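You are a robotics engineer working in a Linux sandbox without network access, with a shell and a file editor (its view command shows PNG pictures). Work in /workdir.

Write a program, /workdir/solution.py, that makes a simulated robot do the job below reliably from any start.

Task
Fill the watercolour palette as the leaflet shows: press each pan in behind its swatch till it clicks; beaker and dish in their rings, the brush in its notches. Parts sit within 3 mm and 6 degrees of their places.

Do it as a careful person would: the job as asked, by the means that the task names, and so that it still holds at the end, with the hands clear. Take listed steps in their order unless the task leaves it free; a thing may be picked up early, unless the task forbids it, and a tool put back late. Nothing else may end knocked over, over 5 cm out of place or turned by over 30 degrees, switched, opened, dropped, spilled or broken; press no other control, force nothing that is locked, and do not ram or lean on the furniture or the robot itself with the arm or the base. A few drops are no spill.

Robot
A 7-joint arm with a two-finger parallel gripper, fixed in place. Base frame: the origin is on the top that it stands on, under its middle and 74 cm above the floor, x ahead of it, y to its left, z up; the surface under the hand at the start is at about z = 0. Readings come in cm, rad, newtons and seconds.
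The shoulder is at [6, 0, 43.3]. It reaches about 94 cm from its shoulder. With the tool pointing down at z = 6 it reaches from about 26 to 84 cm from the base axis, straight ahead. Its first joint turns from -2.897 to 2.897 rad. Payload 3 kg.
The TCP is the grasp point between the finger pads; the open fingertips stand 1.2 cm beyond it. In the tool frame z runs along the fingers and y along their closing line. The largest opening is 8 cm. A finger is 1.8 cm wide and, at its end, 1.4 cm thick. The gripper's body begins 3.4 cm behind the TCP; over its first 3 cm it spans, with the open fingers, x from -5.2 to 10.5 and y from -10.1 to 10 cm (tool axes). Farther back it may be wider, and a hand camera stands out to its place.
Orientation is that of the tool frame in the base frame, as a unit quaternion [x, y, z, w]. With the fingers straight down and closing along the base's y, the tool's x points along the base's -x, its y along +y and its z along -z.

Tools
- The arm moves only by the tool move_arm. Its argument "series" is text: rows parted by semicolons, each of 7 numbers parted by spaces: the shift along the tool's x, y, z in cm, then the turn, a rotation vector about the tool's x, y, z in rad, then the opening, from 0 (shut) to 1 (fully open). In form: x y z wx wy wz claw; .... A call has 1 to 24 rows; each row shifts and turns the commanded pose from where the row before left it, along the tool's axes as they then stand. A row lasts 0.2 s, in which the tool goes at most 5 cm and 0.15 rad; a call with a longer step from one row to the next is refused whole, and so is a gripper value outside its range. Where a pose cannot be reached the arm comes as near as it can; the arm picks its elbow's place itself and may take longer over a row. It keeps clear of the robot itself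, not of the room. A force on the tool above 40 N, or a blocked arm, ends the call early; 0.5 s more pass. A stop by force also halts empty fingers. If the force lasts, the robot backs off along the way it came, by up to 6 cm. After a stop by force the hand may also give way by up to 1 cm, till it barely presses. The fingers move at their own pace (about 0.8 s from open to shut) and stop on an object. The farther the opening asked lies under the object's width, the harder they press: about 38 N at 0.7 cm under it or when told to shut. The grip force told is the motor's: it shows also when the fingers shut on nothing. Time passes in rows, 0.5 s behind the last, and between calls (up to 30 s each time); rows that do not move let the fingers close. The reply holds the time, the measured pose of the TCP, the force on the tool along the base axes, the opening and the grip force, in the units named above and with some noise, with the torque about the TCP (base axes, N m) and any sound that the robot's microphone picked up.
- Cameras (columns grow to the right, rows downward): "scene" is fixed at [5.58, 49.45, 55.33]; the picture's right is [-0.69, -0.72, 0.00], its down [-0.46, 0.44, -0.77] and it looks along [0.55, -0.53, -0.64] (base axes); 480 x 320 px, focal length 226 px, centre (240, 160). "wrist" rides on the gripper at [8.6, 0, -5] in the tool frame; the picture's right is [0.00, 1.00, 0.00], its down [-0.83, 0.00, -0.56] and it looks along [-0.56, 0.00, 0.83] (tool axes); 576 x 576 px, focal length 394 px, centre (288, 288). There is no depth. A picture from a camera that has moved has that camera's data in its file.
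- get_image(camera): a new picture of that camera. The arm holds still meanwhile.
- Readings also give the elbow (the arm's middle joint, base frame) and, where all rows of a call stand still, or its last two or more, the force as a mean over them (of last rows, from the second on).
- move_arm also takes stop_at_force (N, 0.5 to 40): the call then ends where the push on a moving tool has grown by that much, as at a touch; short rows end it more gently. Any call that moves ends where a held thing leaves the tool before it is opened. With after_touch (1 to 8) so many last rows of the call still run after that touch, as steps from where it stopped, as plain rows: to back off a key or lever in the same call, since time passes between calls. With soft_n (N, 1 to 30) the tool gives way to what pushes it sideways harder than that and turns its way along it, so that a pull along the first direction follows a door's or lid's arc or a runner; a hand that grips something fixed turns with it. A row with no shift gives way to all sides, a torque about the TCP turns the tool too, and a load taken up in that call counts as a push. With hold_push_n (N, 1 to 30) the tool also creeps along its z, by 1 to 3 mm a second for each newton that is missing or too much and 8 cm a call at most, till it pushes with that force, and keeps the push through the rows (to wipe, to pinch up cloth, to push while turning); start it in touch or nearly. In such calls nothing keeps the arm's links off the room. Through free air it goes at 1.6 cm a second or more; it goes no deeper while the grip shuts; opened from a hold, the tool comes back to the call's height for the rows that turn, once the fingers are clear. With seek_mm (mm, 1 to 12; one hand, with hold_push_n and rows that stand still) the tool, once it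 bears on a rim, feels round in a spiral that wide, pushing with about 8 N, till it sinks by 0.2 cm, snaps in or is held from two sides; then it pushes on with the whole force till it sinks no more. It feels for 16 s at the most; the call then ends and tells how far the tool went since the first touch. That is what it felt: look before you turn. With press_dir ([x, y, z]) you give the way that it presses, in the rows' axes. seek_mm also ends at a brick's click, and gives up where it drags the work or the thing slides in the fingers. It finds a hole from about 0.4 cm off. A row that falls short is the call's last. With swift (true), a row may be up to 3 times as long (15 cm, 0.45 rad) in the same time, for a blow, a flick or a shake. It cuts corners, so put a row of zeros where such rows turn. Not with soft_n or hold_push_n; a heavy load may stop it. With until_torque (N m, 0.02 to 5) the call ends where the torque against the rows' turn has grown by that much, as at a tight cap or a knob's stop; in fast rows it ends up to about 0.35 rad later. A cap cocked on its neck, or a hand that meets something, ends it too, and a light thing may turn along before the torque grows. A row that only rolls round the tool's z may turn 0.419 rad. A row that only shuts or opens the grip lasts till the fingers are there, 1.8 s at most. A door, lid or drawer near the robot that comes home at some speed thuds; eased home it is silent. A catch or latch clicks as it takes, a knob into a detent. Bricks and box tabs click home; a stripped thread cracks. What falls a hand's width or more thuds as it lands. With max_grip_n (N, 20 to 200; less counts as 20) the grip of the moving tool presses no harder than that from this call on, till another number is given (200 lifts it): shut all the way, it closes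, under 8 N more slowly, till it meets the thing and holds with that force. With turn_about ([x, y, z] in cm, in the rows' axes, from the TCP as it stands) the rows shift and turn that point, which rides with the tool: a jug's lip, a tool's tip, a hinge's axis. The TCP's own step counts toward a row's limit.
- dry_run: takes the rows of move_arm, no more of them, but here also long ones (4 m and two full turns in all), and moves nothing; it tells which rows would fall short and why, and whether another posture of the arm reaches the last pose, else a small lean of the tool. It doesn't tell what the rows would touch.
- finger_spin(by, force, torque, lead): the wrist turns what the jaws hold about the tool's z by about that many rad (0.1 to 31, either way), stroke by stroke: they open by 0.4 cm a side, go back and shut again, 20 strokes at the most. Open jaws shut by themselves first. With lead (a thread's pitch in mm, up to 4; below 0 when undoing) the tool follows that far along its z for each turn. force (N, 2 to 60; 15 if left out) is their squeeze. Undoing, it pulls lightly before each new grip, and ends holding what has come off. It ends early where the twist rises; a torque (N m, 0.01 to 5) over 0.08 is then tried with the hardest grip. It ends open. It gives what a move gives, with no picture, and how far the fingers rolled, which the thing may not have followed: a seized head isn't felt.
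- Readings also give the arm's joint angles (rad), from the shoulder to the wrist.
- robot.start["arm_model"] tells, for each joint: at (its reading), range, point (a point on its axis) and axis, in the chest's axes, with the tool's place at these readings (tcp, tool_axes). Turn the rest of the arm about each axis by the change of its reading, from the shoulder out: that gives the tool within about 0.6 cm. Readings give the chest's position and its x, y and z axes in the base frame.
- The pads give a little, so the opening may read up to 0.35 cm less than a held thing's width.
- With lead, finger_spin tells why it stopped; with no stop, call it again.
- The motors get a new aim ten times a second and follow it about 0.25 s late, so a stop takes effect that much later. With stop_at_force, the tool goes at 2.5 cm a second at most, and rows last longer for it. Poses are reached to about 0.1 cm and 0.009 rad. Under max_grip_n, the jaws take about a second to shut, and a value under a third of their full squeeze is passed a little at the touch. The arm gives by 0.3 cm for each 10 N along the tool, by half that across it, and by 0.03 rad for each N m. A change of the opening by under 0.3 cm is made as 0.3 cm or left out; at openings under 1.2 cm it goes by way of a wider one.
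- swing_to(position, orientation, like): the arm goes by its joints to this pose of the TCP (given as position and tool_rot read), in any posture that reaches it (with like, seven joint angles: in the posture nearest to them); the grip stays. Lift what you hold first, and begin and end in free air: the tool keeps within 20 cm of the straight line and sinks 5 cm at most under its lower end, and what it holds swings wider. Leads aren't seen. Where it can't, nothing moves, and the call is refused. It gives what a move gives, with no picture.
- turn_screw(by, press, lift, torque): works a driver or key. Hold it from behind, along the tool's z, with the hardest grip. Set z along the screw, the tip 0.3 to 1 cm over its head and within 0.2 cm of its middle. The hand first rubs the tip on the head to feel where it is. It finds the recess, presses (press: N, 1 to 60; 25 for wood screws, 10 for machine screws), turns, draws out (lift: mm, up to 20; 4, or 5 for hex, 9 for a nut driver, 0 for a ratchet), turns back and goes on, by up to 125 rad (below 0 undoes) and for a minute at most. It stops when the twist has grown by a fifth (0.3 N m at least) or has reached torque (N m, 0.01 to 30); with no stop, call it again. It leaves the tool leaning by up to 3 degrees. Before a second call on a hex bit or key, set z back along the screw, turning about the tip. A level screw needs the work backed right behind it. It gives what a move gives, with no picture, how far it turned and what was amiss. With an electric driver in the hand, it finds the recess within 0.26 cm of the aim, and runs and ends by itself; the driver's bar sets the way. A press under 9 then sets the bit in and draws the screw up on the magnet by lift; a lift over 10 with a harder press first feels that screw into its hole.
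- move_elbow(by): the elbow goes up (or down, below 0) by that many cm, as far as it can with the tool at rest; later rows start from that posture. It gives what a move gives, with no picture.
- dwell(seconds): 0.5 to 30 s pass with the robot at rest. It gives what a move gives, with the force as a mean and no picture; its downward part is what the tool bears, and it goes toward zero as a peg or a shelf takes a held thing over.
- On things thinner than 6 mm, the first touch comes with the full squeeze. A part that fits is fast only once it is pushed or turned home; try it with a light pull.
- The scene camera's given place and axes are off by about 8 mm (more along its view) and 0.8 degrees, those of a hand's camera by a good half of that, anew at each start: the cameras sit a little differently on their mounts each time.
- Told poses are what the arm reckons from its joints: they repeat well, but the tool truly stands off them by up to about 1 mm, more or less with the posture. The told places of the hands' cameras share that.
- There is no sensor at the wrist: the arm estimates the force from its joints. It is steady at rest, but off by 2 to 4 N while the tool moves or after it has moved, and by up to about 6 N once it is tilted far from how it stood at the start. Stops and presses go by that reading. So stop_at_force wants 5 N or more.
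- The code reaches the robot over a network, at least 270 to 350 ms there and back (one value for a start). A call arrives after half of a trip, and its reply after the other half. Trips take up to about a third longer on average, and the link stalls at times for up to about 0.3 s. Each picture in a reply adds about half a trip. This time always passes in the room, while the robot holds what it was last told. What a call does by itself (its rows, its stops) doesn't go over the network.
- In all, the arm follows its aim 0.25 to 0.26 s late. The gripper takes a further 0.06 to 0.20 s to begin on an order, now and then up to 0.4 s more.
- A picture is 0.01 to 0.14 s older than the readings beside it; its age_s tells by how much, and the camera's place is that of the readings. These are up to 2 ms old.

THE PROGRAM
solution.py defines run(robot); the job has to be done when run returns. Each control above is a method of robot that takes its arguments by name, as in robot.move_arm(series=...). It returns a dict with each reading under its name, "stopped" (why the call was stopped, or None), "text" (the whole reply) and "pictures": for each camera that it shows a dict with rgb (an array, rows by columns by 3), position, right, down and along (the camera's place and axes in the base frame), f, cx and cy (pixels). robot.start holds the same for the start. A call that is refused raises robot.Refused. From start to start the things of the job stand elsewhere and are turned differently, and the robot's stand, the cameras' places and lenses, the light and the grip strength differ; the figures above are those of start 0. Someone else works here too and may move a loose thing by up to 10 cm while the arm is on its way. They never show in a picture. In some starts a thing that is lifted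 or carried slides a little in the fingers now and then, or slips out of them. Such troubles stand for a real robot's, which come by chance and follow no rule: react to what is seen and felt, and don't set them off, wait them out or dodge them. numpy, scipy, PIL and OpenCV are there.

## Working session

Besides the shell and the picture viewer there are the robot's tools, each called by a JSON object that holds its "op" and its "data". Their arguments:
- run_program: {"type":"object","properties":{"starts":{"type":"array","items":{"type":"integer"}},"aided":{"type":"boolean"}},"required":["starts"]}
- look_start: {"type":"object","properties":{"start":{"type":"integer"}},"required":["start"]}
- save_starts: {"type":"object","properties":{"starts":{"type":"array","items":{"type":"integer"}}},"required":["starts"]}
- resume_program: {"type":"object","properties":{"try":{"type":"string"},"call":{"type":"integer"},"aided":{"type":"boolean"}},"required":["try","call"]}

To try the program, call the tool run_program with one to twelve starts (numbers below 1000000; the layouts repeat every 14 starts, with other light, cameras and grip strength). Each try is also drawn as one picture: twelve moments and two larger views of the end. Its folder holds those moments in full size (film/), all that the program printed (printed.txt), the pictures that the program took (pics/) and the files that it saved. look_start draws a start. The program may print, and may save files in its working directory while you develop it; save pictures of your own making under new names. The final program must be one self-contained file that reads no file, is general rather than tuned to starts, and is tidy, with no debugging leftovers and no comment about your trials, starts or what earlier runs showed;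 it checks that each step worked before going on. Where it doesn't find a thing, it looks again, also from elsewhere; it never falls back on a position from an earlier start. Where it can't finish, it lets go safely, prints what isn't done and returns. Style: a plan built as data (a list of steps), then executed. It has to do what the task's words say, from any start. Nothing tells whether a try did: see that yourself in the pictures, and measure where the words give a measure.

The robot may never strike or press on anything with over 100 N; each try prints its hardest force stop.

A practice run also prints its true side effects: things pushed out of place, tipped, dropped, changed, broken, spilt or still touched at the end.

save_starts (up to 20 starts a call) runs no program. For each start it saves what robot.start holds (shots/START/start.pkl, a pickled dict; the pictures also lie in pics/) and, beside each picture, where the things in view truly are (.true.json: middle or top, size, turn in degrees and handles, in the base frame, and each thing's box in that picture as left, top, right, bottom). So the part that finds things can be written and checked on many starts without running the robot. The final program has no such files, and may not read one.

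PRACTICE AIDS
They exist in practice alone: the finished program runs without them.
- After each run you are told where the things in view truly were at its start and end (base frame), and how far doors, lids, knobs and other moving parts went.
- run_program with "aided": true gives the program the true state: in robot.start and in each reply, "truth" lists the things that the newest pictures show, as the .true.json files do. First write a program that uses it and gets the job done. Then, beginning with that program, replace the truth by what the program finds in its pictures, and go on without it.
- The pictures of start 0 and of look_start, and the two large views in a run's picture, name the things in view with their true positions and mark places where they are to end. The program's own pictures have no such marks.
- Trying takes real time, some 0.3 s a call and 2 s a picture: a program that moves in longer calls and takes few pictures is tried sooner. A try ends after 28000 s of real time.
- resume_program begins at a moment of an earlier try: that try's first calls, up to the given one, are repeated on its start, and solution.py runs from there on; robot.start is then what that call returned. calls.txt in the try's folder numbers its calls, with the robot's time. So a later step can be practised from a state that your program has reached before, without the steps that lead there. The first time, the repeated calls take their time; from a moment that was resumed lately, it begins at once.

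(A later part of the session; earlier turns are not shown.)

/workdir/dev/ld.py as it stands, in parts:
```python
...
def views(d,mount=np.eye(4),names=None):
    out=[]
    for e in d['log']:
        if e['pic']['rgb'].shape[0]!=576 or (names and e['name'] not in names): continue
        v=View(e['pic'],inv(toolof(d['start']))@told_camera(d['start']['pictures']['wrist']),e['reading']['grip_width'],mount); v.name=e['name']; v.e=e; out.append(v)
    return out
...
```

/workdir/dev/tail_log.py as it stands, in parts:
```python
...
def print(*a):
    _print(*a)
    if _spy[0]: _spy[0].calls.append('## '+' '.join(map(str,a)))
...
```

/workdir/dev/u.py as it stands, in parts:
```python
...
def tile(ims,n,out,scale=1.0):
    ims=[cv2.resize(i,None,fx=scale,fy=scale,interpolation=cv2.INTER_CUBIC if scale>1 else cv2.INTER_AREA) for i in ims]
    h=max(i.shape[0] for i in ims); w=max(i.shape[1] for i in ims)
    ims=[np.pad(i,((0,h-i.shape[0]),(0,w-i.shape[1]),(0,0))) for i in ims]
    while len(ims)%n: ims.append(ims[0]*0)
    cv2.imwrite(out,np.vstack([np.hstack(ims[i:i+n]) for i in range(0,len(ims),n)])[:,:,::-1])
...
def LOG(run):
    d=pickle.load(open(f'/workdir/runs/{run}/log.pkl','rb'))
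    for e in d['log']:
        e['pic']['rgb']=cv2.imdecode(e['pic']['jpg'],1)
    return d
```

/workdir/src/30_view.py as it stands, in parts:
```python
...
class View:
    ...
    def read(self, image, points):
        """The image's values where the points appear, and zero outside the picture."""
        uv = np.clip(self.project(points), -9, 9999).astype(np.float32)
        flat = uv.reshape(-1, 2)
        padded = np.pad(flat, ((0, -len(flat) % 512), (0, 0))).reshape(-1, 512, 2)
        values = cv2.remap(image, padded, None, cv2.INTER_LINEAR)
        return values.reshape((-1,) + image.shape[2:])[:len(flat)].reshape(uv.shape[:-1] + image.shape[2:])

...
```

```bash
cd /workdir && cat src/50_arm.py src/60_plan.py src/80_job.py
```

```text
# ---------------------------------------------------------------------------------------
# The arm
# ---------------------------------------------------------------------------------------

FINGERTIP = 1.22
FULL_OPENING = 8.0
SHOULDER = np.array([6.0, 0.0, 0.0])
FINGER_SOLID = np.array([box((-0.9, 0.9), (0, 1.46), (-0.7, FINGERTIP)),
                         box((-1.05, 1.05), (0.3, 2.3), (-1.6, -0.5)), box((-1.1, 1.1), (0.9, 3.0), (-3.6, -1.6))])
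PALM_SOLID = np.array([box((-2.2, 2.2), (-8.5, 8.5), (-6, -3.4)), box((-2.4, 2.4), (-10.1, 10.1), (-11, -4.0)),
                       box((-3.2, 3.2), (-7, 7), (-11, -5.5)), box((-5.2, 0), (-2, 2), (-11, -4.4)),
                       box((0, 10.6), (-2.6, 2.6), (-12, -6.0)), *drum(5.0, (-29, -11))])
STAND_SOLID = np.array([box((-19.5, 14.7), (-13.3, 21.4), (7, 10)), *drum(11, (0, 7)),
                        box((-9.5, 13.5), (-9, 9), (10, 24)), *pose(*SHOULDER) @ drum(7.5, (24, 50)),
                        box((-19.5, -12.5), (14, 21), (10, 90))])


def hand_solid(opening):
    """The boxes of the hand in the tool frame, for one opening or for several."""
    finger = pose(y=np.asarray(opening)[..., None] / 2) @ FINGER_SOLID
    palm = np.broadcast_to(PALM_SOLID, np.shape(opening) + PALM_SOLID.shape)
    return np.concatenate([palm, finger, pose(yaw=np.pi) @ finger], -3)


def polar(tool):
    """Radius, bearing and height of the TCP about the shoulder, and the hand's turn from there."""
    x, y, z, yaw, pitch, roll = np.moveaxis(numbers(pose(*-SHOULDER) @ tool @ FINGERS_DOWN), -1, 0)
    bearing = np.arctan2(y, x)
    turn = wrap(yaw - bearing - np.pi / 4) + np.pi / 4
    return np.stack([np.hypot(x, y), bearing, z, turn, pitch, roll], -1)


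def from_polar(radius, bearing, z, turn=0.0, pitch=0.0, roll=0.0):
    return pose(*SHOULDER, bearing) @ pose(radius, 0, z, turn, pitch, roll) @ FINGERS_DOWN


class Chain:
    """The arm's kinematics, from the model that the robot tells."""

    def __init__(self, start):
        model = start["arm_model"]
        chest = frame(np.transpose(start["chest axes"]), start["chest position"])
        self.zero = np.array(model["at"])
        self.low, self.high = np.transpose(model["range"]) + [[0.04], [-0.04]]
        self.points, self.axes = apply(chest, model["point"]), model["axis"] @ chest[:3, :3].T
        self.axes /= np.linalg.norm(self.axes, axis=1, keepdims=True)
        self.tool = chest @ frame(np.transpose(model["tool_axes"]), model["tcp"])
        self.limbs = np.array([self.limb(3, 4, 3, 7.5), self.limb(5, 6, 5, 5.5)])

    def limb(self, first, last, across, radius):
        """A box round the link between two joints."""
        along = self.points[last] - self.points[first]
        length = np.linalg.norm(along)
        axes = np.c_[along / length, self.axes[across], np.cross(along / length, self.axes[across])]
        return frame(axes, self.points[first]) @ box((-radius, length + 5), (-radius - 1, radius + 1), (-radius, radius))

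    def links(self, joints):
        """How each link has moved since the start (n, 7, 4, 4)."""
        turns = Rotation.from_rotvec(((joints - self.zero)[..., None] * self.axes).reshape(-1, 3))
        moved = np.tile(np.eye(4), (len(joints), 7, 1, 1))
        moved[..., :3, :3] = turns.as_matrix().reshape(-1, 7, 3, 3)
        moved[..., :3, 3] = self.points - (moved[..., :3, :3] @ self.points[..., None])[..., 0]
        for j in range(1, 7):
            moved[:, j] = moved[:, j - 1] @ moved[:, j]
        return moved

    def solid(self, joints, hand):
        """The boxes of forearm and wrist, and those given in the tool frame, in each posture."""
        links = self.links(joints)
        return np.concatenate([links[:, (3, 5)] @ self.limbs, links[:, 6:] @ self.tool @ hand], 1)

    def solve(self, tools):
        """Joint angles for tool poses, with the elbow up, and whether each is reached."""
        _, bearing, _, turn, _, _ = polar(tools).T
        joints = np.tile([0, 0.3, 0, 2.3, 0, 0.6, 0], (len(tools), 1))
        joints[:, 0], joints[:, 6] = bearing, -turn
        elbow_up = np.diag([0, 0, 1e-3, 0, 0, 0, 0])
        for _ in range(30):
            links = self.links(joints)
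            now = links[:, 6] @ self.tool
            axes = (links[..., :3, :3] @ self.axes[..., None])[..., 0]
            points = (links[..., :3, :3] @ self.points[..., None])[..., 0] + links[..., :3, 3]
            twist = Rotation.from_matrix(tools[:, :3, :3] @ np.swapaxes(now[:, :3, :3], 1, 2)).as_rotvec()
            error = np.c_[(tools - now)[:, :3, 3] / 30, twist]
            effects = np.concatenate([np.cross(axes, now[:, None, :3, 3] - points) / 30, axes], 2)
            for _ in range(2):
                normal = effects @ np.swapaxes(effects, 1, 2) + elbow_up + 3e-4 * np.eye(7)
                step = np.linalg.solve(normal, effects @ error[..., None] - (joints @ elbow_up)[..., None])[..., 0]
                effects[(joints <= self.low) & (step < 0) | (joints >= self.high) & (step > 0)] = 0
            step *= np.minimum(1, 0.35 / (np.abs(step).max(1, keepdims=True) + 1e-9))
            joints = np.clip(joints + step, self.low, self.high)
        return joints, (np.linalg.norm(error, axis=1) < 0.003) & (np.abs(joints[:, 2]) < 0.6)


class Arm:
    """The robot's controls, in terms of tool poses."""

    def __init__(self, robot):
        self.robot, self.chain = robot, Chain(robot.start)
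        self.note(robot.start)
        self.aim, self.opening = self.tool, min(self.width, FULL_OPENING)

    def note(self, reading):
        self.tool = frame(Rotation.from_quat(reading["tool_rot"]).as_matrix(), reading["position"])
        self.joints = np.array(reading["joint angles"])
        self.width, self.push = reading["grip_width"], reading["wrist_force"][2]
        self.stopped, self.clicked = reading["stopped"], "snap" in reading["text"]
        if self.stopped:
            self.aim = self.tool

    def rows(self, goal, pace):
        """The rows of a straight move from the commanded pose."""
        change = inv(self.aim) @ goal
        shift, turn = change[:3, 3], Rotation.from_matrix(change[:3, :3]).as_rotvec()
        n = int(max(np.linalg.norm(shift) / pace, np.linalg.norm(turn) / 0.1)) + 1
        shifts = Rotation.from_rotvec(np.outer(np.arange(n), -turn / n)).apply(shift / n)
        return [" ".join(f"{v:.4f}" for v in (*s, *turn / n, self.opening / FULL_OPENING)) for s in shifts]

    def slide(self, goal, opening=None, pace=2.0, **options):
        """Go straight to a pose, at pace cm a row, and tell whether the arm got through."""
        if opening is not None:
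            self.opening = min(opening, FULL_OPENING)
        rows, self.aim = self.rows(goal, pace), goal
        for i in range(0, len(rows), 24):
            self.note(self.robot.move_arm(series=";".join(rows[i:i + 24]), **options))
            if self.stopped:
                return False
        return True

    def grip(self, opening):
        self.slide(self.aim, opening)

    def reaches(self, goal):
        """Whether the straight way to a pose is in reach and clear of the robot itself."""
        return "fall short" not in self.robot.dry_run(series=";".join(self.rows(goal, 2.0)[:24]))["text"]

    def swing(self, goal, joints):
        try:
            reading = self.robot.swing_to(position=goal[:3, 3].tolist(), like=joints.tolist(),
                                          orientation=Rotation.from_matrix(goal[:3, :3]).as_quat().tolist())
        except self.robot.Refused as refusal:
            raise Trouble(f"the arm refused a move ({refusal})")
        self.aim = goal
        self.note(reading)
        return not self.stopped


# ---------------------------------------------------------------------------------------
# Choosing grasps, places and routes
# ---------------------------------------------------------------------------------------

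TABLE_SOLID = box((-200, 200), (-200, 200), (-10, 0))[None]
PICK_PLAY, RELEASE_PLAY = 1.2, 0.8
CARRY_LEVEL = 6.0
# Stops on a route: the share of the way, the rise, and the share of the way back to mid-reach.
ROUTES = ([[]] + [[(0.5, rise, 0)] for rise in (0, 2.5, 5)]
          + [[(0.25, rise, 0), (0.75, rise, 0)] for rise in (0, 2.5, 5)]
          + [[(share, rise, inward) for share in (0, 0.33, 0.67, 1)]
             for rise in (2.5, 5, 10, 20, 32) for inward in (0, 0.3, 0.8)])


@dataclass(eq=False)
class Grasp:
    """The tool's pose in the thing's frame, and the thing's pose in the tool frame once it is held."""
    thing: Thing
    tool: np.ndarray
    held: np.ndarray
    width: float
    opening: float
    cost: float


def over(T, solid, along=(0, 0, 1)):
    """A pose moved in a direction until its solid is at the level of carrying, or by 2 cm at least."""
    boxes = T @ solid
    lowest = (boxes[:, 2, 3] - np.abs(boxes[:, 2, :3]).sum(1)).min()
    return pose(*np.multiply(along, max(2.0, CARRY_LEVEL - lowest) / along[2])) @ T


def aimed(target, distance, turn, pitch, in_tool):
    """The pose of the tool that puts a point into the middle of the picture."""
    x, y, z = np.transpose(target)
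    heading = polar(pose(x, y))[..., 1] + turn
    return pose(x, y, z, heading, pitch) @ FINGERS_DOWN @ pose(*-apply(in_tool, [(0, 0, distance)])[0])


def grasps(thing):
    """Ways to take a thing as it lies, the plainest first.

    A grasp that is twisted or rolled a little leaves a thing with flat sides square in the fingers.
    """
    shape, face = thing.shape, resting(thing.pose)[1]
    half = np.abs(FACES[face, :3, :3]) @ shape.half
    circular = shape.round and QUARTER_TURNS[face] != 1
    turn, twist, pitch, roll, height, shift = grid(
        np.radians(np.arange(0, 360, 15 if circular else 90)),
        (0, -0.22, 0.22) if shape is PAN else (0,),
        np.radians([0, -10, 10, -20, 20, -27, 27, -33, 33, -40, -47]),
        (0, -0.2, 0.2, -0.4, 0.4) if shape is BRUSH else (0, -0.12, 0.12),
        shape.heights,
        (0, -1, 1, -2, 2) if shape is BRUSH else (0, -0.5, 0.5) if circular else (0,)).T
    width = 2 * np.where(np.abs(np.sin(turn)) > 0.5, half[0], half[1])
    opening = width + PICK_PLAY + 2 * np.abs(twist)
    tips = pose(shift + 0.7 * np.sin(pitch), 0, height - half[2] + 0.9 * np.abs(np.sin(pitch)), 0, pitch)
    tools, squares = (inv(FACES[face]) @ T @ tips @ FINGERS_DOWN @ pose(z=-FINGERTIP)
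                      for T in (pose(yaw=turn + twist, roll=roll), pose(yaw=turn, roll=roll * (shape is BRUSH))))
    cost = (1.5 * np.abs(pitch) + 4 * np.abs(twist) + 10 * np.abs(roll)
            + 0.3 * (height != shape.heights[0]) + 2 * np.abs(shift) / half[0])
    order = np.argsort(cost, kind="stable")
    return [Grasp(thing, tools[i], inv(squares[i]), width[i], opening[i], cost[i])
            for i in order[opening[order] < FULL_OPENING]]


class Bench:
    """What is known of the table, and which moves are free on it."""

    def __init__(self, chain, things):
        self.chain, self.things = chain, things
        self.board = self.leaflet = self.rest = None
        self.table_points = [np.zeros(2)]

    def supports(self):
        """Boxes that the fingertips may come very near to."""
        placed = ((self.board, BOARD_SOLID), (self.rest, REST_SOLID))
        return np.concatenate([TABLE_SOLID] + [T @ solid for T, solid in placed if T is not None])

    def obstacles(self, *without):
        """All other boxes."""
        return np.concatenate([self.fixtures()] + [t.pose @ t.shape.solid for t in self.things
                                                   if t.pose is not None and t not in without])

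    def fixtures(self):
        """The robot's stand, the leaflet and, since a wall may be there, all that lies behind it."""
        if self.leaflet is None:
            return STAND_SOLID
        back = (inv(self.board) @ self.leaflet)[1, 3] + 19.5
        wall = self.board @ box((-200, 200), (back, back + 100), (-10, 200))
        return np.concatenate([STAND_SOLID, self.leaflet @ LEAFLET_SOLID, [wall]])

    def ease(self, ways, hands, supports, obstacles):
        """The cost of taking each hand along its way (n, stops, 4, 4); infinite where it can't go."""
        cost, stops = np.full(len(ways), np.inf), ways.shape[1]
        hands = np.broadcast_to(hands, (len(ways),) + hands.shape[-3:])
        free = np.flatnonzero(clearance(ways[:, :1] @ hands, np.concatenate([supports, obstacles]), 0.2) > 0.1)
        if len(free):
            joints, reached = self.chain.solve(ways[free].reshape(-1, 4, 4))
            solid = self.chain.solid(joints, np.repeat(hands[free], stops, 0))
            near, room = (clearance(solid, boxes, 1.0).reshape(-1, stops).min(1) for boxes in (supports, obstacles))
            strain = np.maximum(0, 0.3 - np.minimum(joints - self.chain.low, self.chain.high - joints)).sum(1)
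            good = reached.reshape(-1, stops).all(1) & (near > 0.02) & (room > 0.1)
            cost[free[good]] = (2 * (1 - room) ** 2 + strain.reshape(-1, stops).max(1))[good]
        return cost

    def viewpoints(self, points, distance, in_tool, least=1):
        """A few poses of the tool from which the points are all seen, from about that distance."""
        near = np.linalg.norm(points[:, None] - points, axis=2) < 0.3 * distance
        aims = np.unique(np.round(near @ points / near.sum(1, keepdims=True) / (0.2 * distance)), axis=0,
                         return_index=True)[1]
        aim, turn, pitch = grid(aims, (0, -0.9, 0.9, 2.4), (-0.45, -0.2, -0.75, 0.05)).T
        middles = (near @ points / near.sum(1, keepdims=True))[aim.astype(int)]
        tools = aimed(middles, distance, turn, pitch, in_tool)
        cost = self.ease(tools[:, None], hand_solid(FULL_OPENING) @ np.diag([1.2, 1.2, 1.2, 1]),
                         pose(z=CARRY_LEVEL) @ TABLE_SOLID, self.obstacles())
        cost += 0.3 * np.abs(turn) + np.abs(pitch + 0.45)
        tools, cost = tools[np.isfinite(cost)], cost[np.isfinite(cost)]
        seen = np.zeros((len(tools), len(points)), bool)
        for row, camera in zip(seen, tools @ in_tool):
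            x, y, z = apply(inv(camera), points).T
            row[:] = ((np.abs(x) < 0.6 * z) & (y > -0.6 * z) & (y < 0.25 * z) & (z < 1.3 * distance)
                      & ~behind(camera[:3, 3], points, self.fixtures()))
        chosen = []
        while seen.size and seen.sum(1).max() >= least:
            best = np.argmax(seen.sum(1) / (1 + 0.3 * cost))
            chosen.append(tools[best])
            seen &= ~seen[best]
        return sorted(chosen, key=lambda tool: polar(tool)[1])

    def free_spot(self, thing):
        """A place on the bare table, in easy reach, at which a thing can be taken from all sides."""
        outline = cv2.convexHull(np.array(self.table_points, np.float32))
        spots = from_polar(*grid(np.arange(38, 66, 3), steps(2.4, 0.06), [0]).T)[:, :3, 3]
        spots = spots[[cv2.pointPolygonTest(outline, (x, y), False) > 0 for x, y, _ in spots]]
        others = np.concatenate([self.supports()[1:], self.obstacles(thing)])
        room = clearance(pose(*spots.T)[:, None] @ box((0, 0.1), (0, 0.1), (0, 6)), others, 12.0)
        return spots[np.argmax(room - 0.05 * np.linalg.norm(spots - thing.pose[:3, 3], axis=1))]

    def choose_place(self, grasp, spot, final):
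        """Where to put a held thing: its pose, whether that is its place, and the cost.

        If its place is out of the question it goes to the free spot, as upright as can be.
        """
        thing, tool = grasp.thing, inv(grasp.held)
        hand = hand_solid(grasp.width + RELEASE_PLAY)

        def best(poses, extra):
            ways = pose(z=[0, 1.5, 4.2]) @ (poses @ tool)[:, None]
            cost = extra + self.ease(ways, hand, self.supports(), self.obstacles(thing))
            cost += 0.05 * np.abs(polar(poses @ tool)[:, 3] - 0.5)
            return poses[np.argmin(cost)], cost.min()

        if final:
            place, cost = best(self.board @ thing.place @ thing.shape.turns, 0.0)
            if np.isfinite(cost):
                return place, True, cost
        face, lean, turn = grid(range(len(FACES)), (0, -0.2, 0.2), (0, np.pi / 2)).T
        faces = FACES[face.astype(int)]
        lying = pose(pitch=lean) @ pose(yaw=-numbers(faces @ tool @ FINGERS_DOWN)[:, 3]) @ faces
        height = np.abs(lying[:, 2, :3]) @ thing.shape.half
        poses = pose(spot[0], spot[1], height, polar(pose(*spot))[1] + turn) @ lying
        place, cost = best(poses, 1.2 + 3 * QUARTER_TURNS[face.astype(int)] + 3 * np.abs(lean))
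        return place, False, cost

    def choose_grasp(self, thing, final, shunned=(), without=()):
        """The grasp that costs least, with putting the thing down counted in; None if there is none."""
        options = [g for g in grasps(thing) if not any(np.allclose(g.tool, s.tool) for s in shunned)]
        supports = np.concatenate([self.supports(), thing.pose @ thing.shape.solid])
        obstacles, spot = self.obstacles(thing, *without), self.free_spot(thing)
        best, least = None, np.inf
        for batch in (options[i:i + 48] for i in range(0, len(options), 48)):
            if batch[0].cost >= least:
                break
            ways = thing.pose @ np.array([g.tool for g in batch])[:, None] @ pose(z=[0, -1.5, -3.5, -CARRY_LEVEL])
            costs = self.ease(ways, hand_solid([g.opening for g in batch]), supports, obstacles)
            costs += [g.cost for g in batch]
            for i in np.argsort(costs)[:6]:
                if costs[i] < least:
                    total = costs[i] + self.choose_place(batch[i], spot, final)[2]
                    if total < least:
                        best, least = batch[i], total
        return best

    def routes(self, start, joints, goal, hand, *without):
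        """Free routes for the hand, each a list of tool poses with their joint angles."""
        ends = polar(np.array([start, goal]))
        obstacles = np.concatenate([pose(z=CARRY_LEVEL - 2) @ TABLE_SOLID, self.obstacles(*without)])
        share, rise, inward = np.array([stop for route in ROUTES for stop in route]).T
        stops = ends[0] + np.outer(share, ends[1] - ends[0])
        stops[:, 0] += inward * (45 - stops[:, 0])
        stops[:, 2] = np.maximum(stops[:, 2], ends[:, 2].min() + rise)
        stops[:, 4:] *= 1 - inward[:, None]
        poses = np.concatenate([from_polar(*stops.T), [goal]])
        angles, reached = self.chain.solve(poses)
        tight = []
        for route, end in zip(ROUTES, np.cumsum([len(route) for route in ROUTES])):
            chosen = [*range(end - len(route), end), -1]
            if not reached[chosen].all():
                continue
            path = np.concatenate([np.linspace(a, b, 3 + int(np.abs(b - a).max() / 0.03))
                                   for a, b in itertools.pairwise([joints, *angles[chosen]])])
            solid = self.chain.solid(path, hand)
            room = clearance(solid, obstacles, 1.5)
            gone = np.r_[0, np.cumsum(np.linalg.norm(np.diff(solid[:, -1, :3, 3], axis=0), axis=1))]
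            wanted = np.minimum(1.5, np.minimum(room[0] + 0.2 * gone, room[-1] + 0.2 * (gone[-1] - gone)))
            if (room > wanted - 0.15).all():
                yield list(zip(poses[chosen], angles[chosen]))
            elif room.min() > min(0.1, room[0] - 0.05):
                tight.append((np.sum(np.maximum(0, wanted - room)), chosen))
        for _, chosen in sorted(tight):
            yield list(zip(poses[chosen], angles[chosen]))


# ---------------------------------------------------------------------------------------
# The job
# ---------------------------------------------------------------------------------------

# The steps in the leaflet's order: the thing, its shape and its place in the board frame.
PLAN = ([(f"{colour} pan", PAN, pose(x, y, 0.7)) for colour, (x, y, _) in zip(PAINTS, BAYS)]
        + [("beaker", BEAKER, pose(9.8, 5.8, 2.6)),
           ("dish", DISH, pose(9.8, -1.8, 1.0)),
           ("brush", BRUSH, pose(-0.4, -7.8, 1.35))])
TRIES = 8
# Views of the swatches for calibration: the turn from their bearing, the pitch and the distance.
CALIBRATION_VIEWS = ((0, -0.3, 38), (-1.2, -0.3, 23), (0, -0.1, 20), (1.5, -0.3, 23))


class Job:
    def __init__(self, robot):
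        self.robot, self.arm = robot, Arm(robot)
        self.things = [Thing(*step) for step in PLAN]
        self.bench = Bench(self.arm.chain, self.things)
        self.in_tool = inv(self.arm.tool) @ told_camera(robot.start["pictures"]["wrist"])
        self.mount = np.eye(4)
        self.grasp = None

    # Moving and looking

    def look(self):
        picture = self.robot.get_image(camera="wrist")["pictures"]["wrist"]
        return View(picture, self.in_tool, self.arm.width, self.mount)

    def travel(self, goal):
        """Go through free air to a pose of the tool."""
        arm, grasp = self.arm, self.grasp
        hand, carried = hand_solid(arm.width), ()
        if grasp:
            hand, carried = np.concatenate([hand, grasp.held @ grasp.thing.shape.solid]), (grasp.thing,)
        route = next(self.bench.routes(arm.tool, arm.joints, goal, hand, *carried), None)
        if route is None:
            raise Trouble("there is no free route")
        for tool, joints in route:
            through = arm.swing(tool, joints)
            self.check_hold()
            if not through:
                raise Trouble(f"the arm was stopped ({arm.stopped})")

    def check_hold(self):
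        if self.grasp and self.arm.width < self.grasp.width - 0.6:
            self.grasp = None
            raise Trouble("it is not in the fingers")

    def views(self, points, distance, least=1):
        """Pictures that show the points, one after the other."""
        for tool in self.bench.viewpoints(points, distance, self.in_tool, least):
            self.travel(tool)
            yield self.look()

    # Finding things

    def find_board(self):
        """Rise and turn the hand on the spot till the board is seen, then calibrate on it."""
        arm, bench = self.arm, self.bench
        arm.slide(pose(z=max(0, 40 - arm.tool[2, 3])) @ arm.tool, pace=4)
        radius, bearing, height = polar(arm.tool)[:3]
        for turn in (0, 1.0, 2.0, 3.0, -1.9, -1.0):
            self.travel(from_polar(radius, bearing, height, turn))
            board, match = spot_board(self.look())
            if match > 0.85:
                break
        else:
            raise Trouble("the board is not to be seen")
        bench.board = board
        bench.leaflet = board @ pose(0, 12, -BOARD_TOP, roll=LEAFLET_LEAN)
        views = []
        for turn, pitch, distance in CALIBRATION_VIEWS:
            self.travel(aimed(apply(board, SWATCHES).mean(0), distance, turn, pitch, self.in_tool))
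            views.append(self.look())
        self.mount, bench.board, error = calibrate(views, [spot_board(view)[0] for view in views])
        if error > 0.8:
            raise Trouble("the camera could not be calibrated")
        return views

    def sweep(self):
        """Views from high up of the table on all sides of the board."""
        points = apply(self.bench.board, grid(steps(48, 3), steps(24, 3) - 3, [-1]))
        radius = polar(pose(*points.T))[:, 0]
        return list(self.views(points[(radius > 15) & (radius < 87)], 48, least=3))

    # Taking and putting

    def take(self, thing, final):
        arm, bench, shunned = self.arm, self.bench, []
        for _ in range(6):
            grasp = bench.choose_grasp(thing, final, shunned)
            if grasp is None:
                self.make_room(thing, final)
                continue
            planned = thing.pose @ grasp.tool
            fingers = hand_solid(grasp.opening)[len(PALM_SOLID):]
            self.travel(over(planned, fingers, -planned[:3, 2]))
            self.watch(thing)
            pick = thing.pose @ grasp.tool
            if np.abs(pick - planned).max() > 0.6:
                continue
            near = pick @ pose(z=-1.0 - 2 * thing.shape.half[2] + thing.shape.heights[0])
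            arm.slide(near, grasp.opening)
            self.watch(thing)
            planned, pick = pick, thing.pose @ grasp.tool
            if np.abs(pick - planned).max() < 0.4:
                if arm.reaches(pick):
                    break
                shunned.append(grasp)
            arm.slide(over(planned, fingers, -planned[:3, 2]))
        else:
            raise Trouble("no grasp came about")
        arm.slide(pick @ pose(z=-0.3 - 2 * thing.shape.half[2] + thing.shape.heights[0]))
        if not arm.slide(pick, pace=0.4, stop_at_force=12):
            raise Trouble("the fingers met something")
        arm.grip(0)
        self.grasp = grasp
        self.check_hold()
        arm.slide(over(pick, grasp.held @ thing.shape.solid, -pick[:3, 2]))
        self.check_hold()

    def make_room(self, thing, final):
        """Set aside the neighbour that keeps the hand from a thing."""
        loose = [t for t in self.things if t is not thing and not t.done and t.pose is not None]
        for other in sorted(loose, key=lambda t: np.linalg.norm((t.pose - thing.pose)[:3, 3]))[:4]:
            if self.bench.choose_grasp(thing, final, without=[other]) and self.bench.choose_grasp(other, False):
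                self.take(other, False)
                self.put(False)
                return
        raise Trouble("there is no way to take it")

    def put(self, final):
        arm, bench, grasp = self.arm, self.bench, self.grasp
        thing = grasp.thing
        spot = bench.free_spot(thing)
        place, final, _ = bench.choose_place(grasp, spot, final)
        self.travel(over(place, thing.shape.solid) @ inv(grasp.held))
        self.measure_hold()
        place, final, _ = bench.choose_place(grasp, spot, final)
        tool = place @ inv(grasp.held)
        arm.slide(pose(z=1.6) @ tool)
        self.check_hold()
        miss = (pose(z=1.6) @ tool - arm.tool)[:3, 3]
        arm.slide(pose(*miss[:2], -0.25) @ tool, pace=0.25, stop_at_force=7)
        self.check_hold()
        if final and thing.shape is PAN:
            self.press()
        arm.slide(arm.tool)
        arm.grip(grasp.width + RELEASE_PLAY)
        self.grasp, thing.pose = None, place
        arm.slide(pose(z=7) @ arm.aim)
        self.watch(thing)
        return final

    def press(self):
        arm = self.arm
        start = arm.tool
        for depth in (0.5, 0.8, 1.0, 1.2):
            arm.slide(pose(z=-depth) @ start, pace=0.2)
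            if arm.clicked or arm.push > 28:
                break

    def step(self, thing):
        for _ in range(TRIES):
            try:
                self.take(thing, True)
                if self.put(True):
                    thing.done = True
                    return
            except Trouble as trouble:
                print(f"{thing.name}: {trouble}")
                self.recover(thing)
        raise Trouble(f"the {thing.name} could not be put in its place")


def run(robot):
    job = Job(robot)
    job.survey()
    for thing in job.things:
        job.step(thing)
```

```bash
cd /workdir && cat dev/build.sh dev/ld.py dev/tail_log.py dev/tail_truth.py dev/plantest.py dev/u.py; ls shots shots/0 shots/0/pics; ls runs/012_start1
```

```text
#!/bin/bash
# build.sh [tails...]
cd /workdir; cat src/[0-9]*.py > solution.py
for t in "$@"; do cat dev/tail_$t.py >> solution.py; done
python -c "import ast;ast.parse(open('solution.py').read())" && wc -l solution.py
import sys,glob,time; sys.path.insert(0,'/workdir/dev')
from u import *
import u
for f in sorted(glob.glob('/workdir/src/[0-9]*.py')): exec(compile(open(f).read(),f,'exec'))
np.set_printoptions(suppress=True,precision=3,linewidth=170)
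def toolof(r): return frame(Rotation.from_quat(r['tool_rot']).as_matrix(),r['position'])
def views(d,mount=np.eye(4),names=None):
    out=[]
    for e in d['log']:
        if e['pic']['rgb'].shape[0]!=576 or (names and e['name'] not in names): continue
        v=View(e['pic'],inv(toolof(d['start']))@told_camera(d['start']['pictures']['wrist']),e['reading']['grip_width'],mount); v.name=e['name']; v.e=e; out.append(v)
    return out
def dots(v,im,P,c=(0,255,0),s=1):
    for q in v.project(np.reshape(P,(-1,3))):
        if abs(q).max()<3000: cv2.circle(im,tuple(np.round(((q+.5)*s-.5)*16).astype(int)),12,c,-1,cv2.LINE_AA,4)
def calibrated(run):
    d=LOG(run); V=views(d); C=[v for v in V if v.name=='cal']
    m,B,e=calibrate(C,[spot_board(v)[0] for v in C])
    for v in V: v.remount(m)
    return d,V,m,B,e
def tpose(t): return pose(*t['centre'],np.radians(t['yaw']))


# ---- dev tail: logging ----
import pickle, sys, time, traceback
NAMES={**{f'{c} pan':f'{c} paint pan' for c in PAINTS},'beaker':'water beaker','dish':'porcelain dish','brush':'mop brush'}
class Spy:
    def __init__(s,robot):
        s._r=robot; s.start=robot.start; s.Refused=robot.Refused; s.last=robot.start; s.log=[]; s.T={}; s.calls=[]; s.fresh={}; s.job=None; s.n=0
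        s.note(robot.start)
    def note(s,r):
        s.fresh={t['name']:t for t in r.get('truth') or []}; s.T.update(s.fresh)
    def __getattr__(s,name):
        f=getattr(s._r,name)
        def g(**k):
            who=[]; fr=sys._getframe(1)
            while fr and fr.f_code.co_name!='run': who.append(fr.f_code.co_name); fr=fr.f_back
            s.n+=1
            try: r=f(**k)
            except s.Refused as x:
                s.calls.append(f'{s.n} {name} {"<".join(who[:3])} REFUSED {x}'); raise
            if name=='get_image':
                s.note(r); p=dict(r['pictures'][k['camera']]); p['jpg']=cv2.imencode('.png',p.pop('rgb'))[1]; j=s.job
                s.log.append(dict(name=[w for w in who[1:] if w!='views'][0],who=who,n=s.n,pic=p,reading={k:v for k,v in s.last.items() if k not in('pictures','truth')},truth=r.get('truth'),
                    mount=j.mount,board=j.bench.board,leaflet=j.bench.leaflet,poses={t.name:t.pose for t in j.things},done=[t.name for t in j.things if t.done],
                    grasp=j.grasp and (j.grasp.thing.name,j.grasp.held.copy(),j.grasp.width),current=getattr(j,'current',None)))
                s.calls.append(f'{s.n} picture {len(s.log)-1} {"<".join(who[1:4])}')
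            elif name=='dry_run': s.calls.append(f'{s.n} dry {r["text"][:150]}')
            else:
                s.last=r
                x=[l for l in r['text'].split('\n') if not l.startswith(('t:','position','tool_rot','wrist_force','torque','grip_','joint','elbow','chest','stops so','mean force'))]
                s.calls.append(f"{s.n} {r['t']:.0f}s {name[:5]} {'<'.join(who[:3])} p={r['position']} F={r['wrist_force']} w={r['grip_width']} g={r['grip_force']} q3={r['joint angles'][2]:.2f} {' | '.join(x)}")
            return r
        return g
_print=print; _spy=[None]
def print(*a):
    _print(*a)
    if _spy[0]: _spy[0].calls.append('## '+' '.join(map(str,a)))
_init=Job.__init__; _step=Job.step; _run=run
def init(s,robot): _init(s,robot); robot.job=s
def step(s,t): s.current=t.name; s.robot.calls.append('== '+t.name); return _step(s,t)
Job.__init__=init; Job.step=step
def run(robot):
    spy=_spy[0]=Spy(robot); t0=time.time()
    try: _run(spy)
    except Exception: _print(traceback.format_exc()[-420:])
    finally:
        pickle.dump(dict(log=spy.log,T=spy.T,start=dict(robot.start)),open('log.pkl','wb')); open('trace.txt','w').write('\n'.join(spy.calls)+'\n')
        _print('real %.0f s, cpu %.0f s'%(time.time()-t0,time.process_time()))


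# ---- dev tail: truth instead of sight ----
def tpose(t): return pose(*t['centre'],np.radians(t['yaw']))
def take_truth(s):
    T=s.robot.T; b=s.bench
    for t in s.things:
        if NAMES[t.name] in T and not (s.grasp and s.grasp.thing is t):
            t.pose=tpose(T[NAMES[t.name]]); b.table_points.append(t.pose[:2,3])
    if 'leaflet' in T: b.leaflet=tpose(T['leaflet'])@pose(0,-9.65,-13.3,roll=LEAFLET_LEAN)
    if 'spare brush rest' in T: b.rest=tpose(T['spare brush rest'])@pose(0.6,0,0.7)
def survey(s):
    s.find_board(); s.sweep(); take_truth(s)
    for t in s.things:
        if t.pose is None:
            print('unseen',t.name)
    s.closeup(np.array([t.pose[:3,3] for t in s.things if t.pose is not None]))
def closeup(s,c):
    for v in s.views(np.atleast_2d(c),28): take_truth(s)
def watch(s,thing):
    old=thing.pose; s.look(); take_truth(s)
    if NAMES[thing.name] not in s.robot.fresh: print(thing.name,'not in view')
    else:
        t=s.robot.fresh[NAMES[thing.name]]
        if np.linalg.norm(old[:3,3]-thing.pose[:3,3])>0.25 or t['tilt']: print(thing.name,'differs',old[:3,3].round(2),t['centre'],t['yaw'],t['tilt'])
        if thing.shape.round: thing.pose=pose(*t['centre'],numbers(old)[3])
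        elif thing.shape is PAN: thing.pose=pose(*t['centre'],numbers(old)[3]+wrap(np.radians(t['yaw'])-numbers(old)[3],np.pi))
def measure_hold(s):
    s.look(); g=s.grasp; t=s.robot.fresh.get(NAMES[g.thing.name])
    if t:
        c=apply(inv(s.arm.tool),[t['centre']])[0]; d=c-g.held[:3,3]
        if abs(d).max()>0.2 or t['tilt']>3: print(g.thing.name,'slid',d.round(2),t['tilt']); g.held[:3,3]=c
def recover(s,thing):
    a=s.arm
    if s.grasp: raise
    a.slide(pose(z=max(0,12-a.tool[2,3]))@a.tool,4.5); s.look(); take_truth(s)
    s.closeup(a.tool[:3,3]*(1,1,0)); print('now',s.robot.T[NAMES[thing.name]])
    s.fails=getattr(s,'fails',0)+1
    if s.robot.T[NAMES[thing.name]]['tilt']>20 or s.fails>4: raise
Job.survey,Job.watch,Job.measure_hold,Job.recover,Job.closeup=survey,watch,measure_hold,recover,closeup
exec(open('dev/ld.py').read())
def bench_from(T,start):
    things=[Thing(n+' paint pan',PAN,pose(*BAYS[k][:2],0.7)) for k,n in enumerate(PAINTS)]
    things+=[Thing('water beaker',BEAKER,pose(9.8,5.8,2.6)),Thing('porcelain dish',DISH,pose(9.8,-1.8,1.0)),Thing('mop brush',BRUSH,pose(-0.4,-7.8,1.35))]
    b=Bench(Chain(start),things)
    for t in things:
        if t.name in T: t.pose=tpose(T[t.name]); b.table_points.append(t.pose[:2,3])
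    b.board=tpose(T['palette board'])
    if 'leaflet' in T: b.leaflet=tpose(T['leaflet'])@pose(0,-9.65,-13.3,roll=LEAFLET_LEAN)
    if 'mop brush' in T: b.rest=things[-1].pose.copy()
    return b
def simulate(b,start):
    tool=from_polar(45,0,35); q=b.chain.solve(tool[None])[0][0]
    for t in b.things:
        if t.pose is None: continue
        for k in range(3):
            t0=time.time(); g=b.choose_grasp(t,True)
            if g is None: print(t.name,'NO GRASP',polar(t.pose)[:2]); break
            place,final,c=b.choose_place(g,b.free_spot(t),True); t1=time.time()
            a=t.pose@g.tool@pose(z=-6); r1=next(b.routes(tool,q,a,hand_solid(g.opening)),None)
            e=over(place,t.shape.solid)@inv(g.held); r2=None
            if r1: r2=next(b.routes(a,r1[-1][1],e,np.concatenate([hand_solid(g.width),g.held@t.shape.solid]),t),None)
            if g.cost>0 or not final or not r2 or len(r2)>3 or len(r1)>3 or c>.5: print(' ',t.name[:9].ljust(9),polar(t.pose@g.tool).round(2),'w',g.width,'cost %.2f'%g.cost,final,'%.2f'%c,'routes',r1 and len(r1),r2 and len(r2),'%.1fs %.1fs'%(t1-t0,time.time()-t1))
            if r2: tool,q=pose(z=6)@e,b.chain.solve((pose(z=6)@e)[None])[0][0]
            t.pose=place
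            if final: break
if __name__=='__main__':
  for run in sys.argv[1:]:
    d=LOG(run); print(run,len(d['T'])); simulate(bench_from(d['T'],d['start']),d['start'])
import pickle, numpy as np, cv2, json
def L(path,cam='wrist'):
    return pickle.load(open(path,'rb'))['pictures'][cam]
def tile(ims,n,out,scale=1.0):
    ims=[cv2.resize(i,None,fx=scale,fy=scale,interpolation=cv2.INTER_CUBIC if scale>1 else cv2.INTER_AREA) for i in ims]
    h=max(i.shape[0] for i in ims); w=max(i.shape[1] for i in ims)
    ims=[np.pad(i,((0,h-i.shape[0]),(0,w-i.shape[1]),(0,0))) for i in ims]
    while len(ims)%n: ims.append(ims[0]*0)
    cv2.imwrite(out,np.vstack([np.hstack(ims[i:i+n]) for i in range(0,len(ims),n)])[:,:,::-1])
def ray(p,u,v):
    d=np.array(p['along'])+np.array(p['right'])*(u-p['cx'])/p['f']+np.array(p['down'])*(v-p['cy'])/p['f']
    return np.array(p['position'],float),d
def onz(p,u,v,z):
    o,d=ray(p,u,v); return o+d*(z-o[2])/d[2]
def rect(p,img,z,x0,x1,y0,y1,s,O=np.zeros(2),yaw=0):
    xs=np.arange(x0,x1,s)+s/2; ys=np.arange(y1,y0,-s)-s/2
    X,Y=np.meshgrid(xs,ys); c,n=np.cos(yaw),np.sin(yaw)
    P=np.stack([O[0]+c*X-n*Y,O[1]+n*X+c*Y,X*0+z],-1)-p['position']
    w=P@p['along']; w=np.where(w>1,w,np.nan)
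    u=P@p['right']/w*p['f']+p['cx']-.5; v=P@p['down']/w*p['f']+p['cy']-.5
    return cv2.remap(img,np.nan_to_num(u,nan=-9).astype('f4'),np.nan_to_num(v,nan=-9).astype('f4'),cv2.INTER_CUBIC)
def ST(s): return pickle.load(open(f'/workdir/shots/{s}/start.pkl','rb'))
def LOG(run):
    d=pickle.load(open(f'/workdir/runs/{run}/log.pkl','rb'))
    for e in d['log']:
        e['pic']['rgb']=cv2.imdecode(e['pic']['jpg'],1)
    return d
shots:
0
1
10
11
12
13
2
3
4
5
6
7
8
9

shots/0:
pics
start.pkl

shots/0/pics:
000_scene.json
000_scene.png
000_scene.true.json
000_wrist.json
000_wrist.png
000_wrist.true.json
calls.txt
film
film.png
log.pkl
pics
printed.txt
solution.py
trace.txt
```

```bash
cd /workdir && cat > dev/t2.py <<'E'
exec(open('dev/ld.py').read())
for run in ['010_start0','011_start11','012_start1','012_start2','012_start4','012_start5','012_start6','012_start7']:
    d=LOG(run); from collections import Counter
    print(run,Counter(e['name'] for e in d['log']), d['start']['pictures']['wrist']['f'])
d=LOG('012_start4'); V=views(d,d['log'][-1]['mount'])
tile([v.rgb.astype('u1') for v in V if v.name in('sweep','closeup')][:9],3,'tmp/a.png',0.8)
print(d['log'][8]['truth'][:3])
E
python dev/t2.py
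```

```text
010_start0 Counter({'watch': 45, 'measure_hold': 15, 'find_board': 5, 'closeup': 5, 'sweep': 4}) 394.1
011_start11 Counter({'watch': 49, 'measure_hold': 16, 'closeup': 6, 'find_board': 5, 'sweep': 4}) 394.1
012_start1 Counter({'watch': 53, 'measure_hold': 17, 'find_board': 5, 'sweep': 5, 'closeup': 4}) 394.1
012_start2 Counter({'watch': 51, 'measure_hold': 17, 'find_board': 8, 'sweep': 6, 'closeup': 3}) 394.1
012_start4 Counter({'watch': 54, 'measure_hold': 18, 'find_board': 7, 'sweep': 4, 'closeup': 3}) 394.1
012_start5 Counter({'watch': 45, 'measure_hold': 15, 'find_board': 6, 'sweep': 6, 'closeup': 4}) 394.1
012_start6 Counter({'watch': 53, 'measure_hold': 17, 'sweep': 6, 'find_board': 5, 'closeup': 4, 'recover': 1}) 394.1
012_start7 Counter({'watch': 50, 'measure_hold': 16, 'find_board': 5, 'sweep': 4, 'closeup': 4, 'recover': 1}) 394.1
[{'name': 'water beaker', 'centre': [76.7, 19.1, 2.6], 'size': [4.5, 4.5, 5.2], 'yaw': 105.0, 'tilt': 0, 'foot_top_z': [0.0, 5.2]}, {'name': 'porcelain dish', 'centre': [62.8, 39.8, 1.0], 'size': [5.5, 5.5, 2.0], 'yaw': -73.0, 'tilt': 0, 'foot_top_z': [0.0, 2.0]}, {'name': 'mop brush', 'centre': [7.1, 37.0, 1.9], 'size': [18.2, 1.2, 1.2], 'yaw': 14.0, 'tilt': 0, 'foot_top_z': [1.3, 2.5]}]
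```

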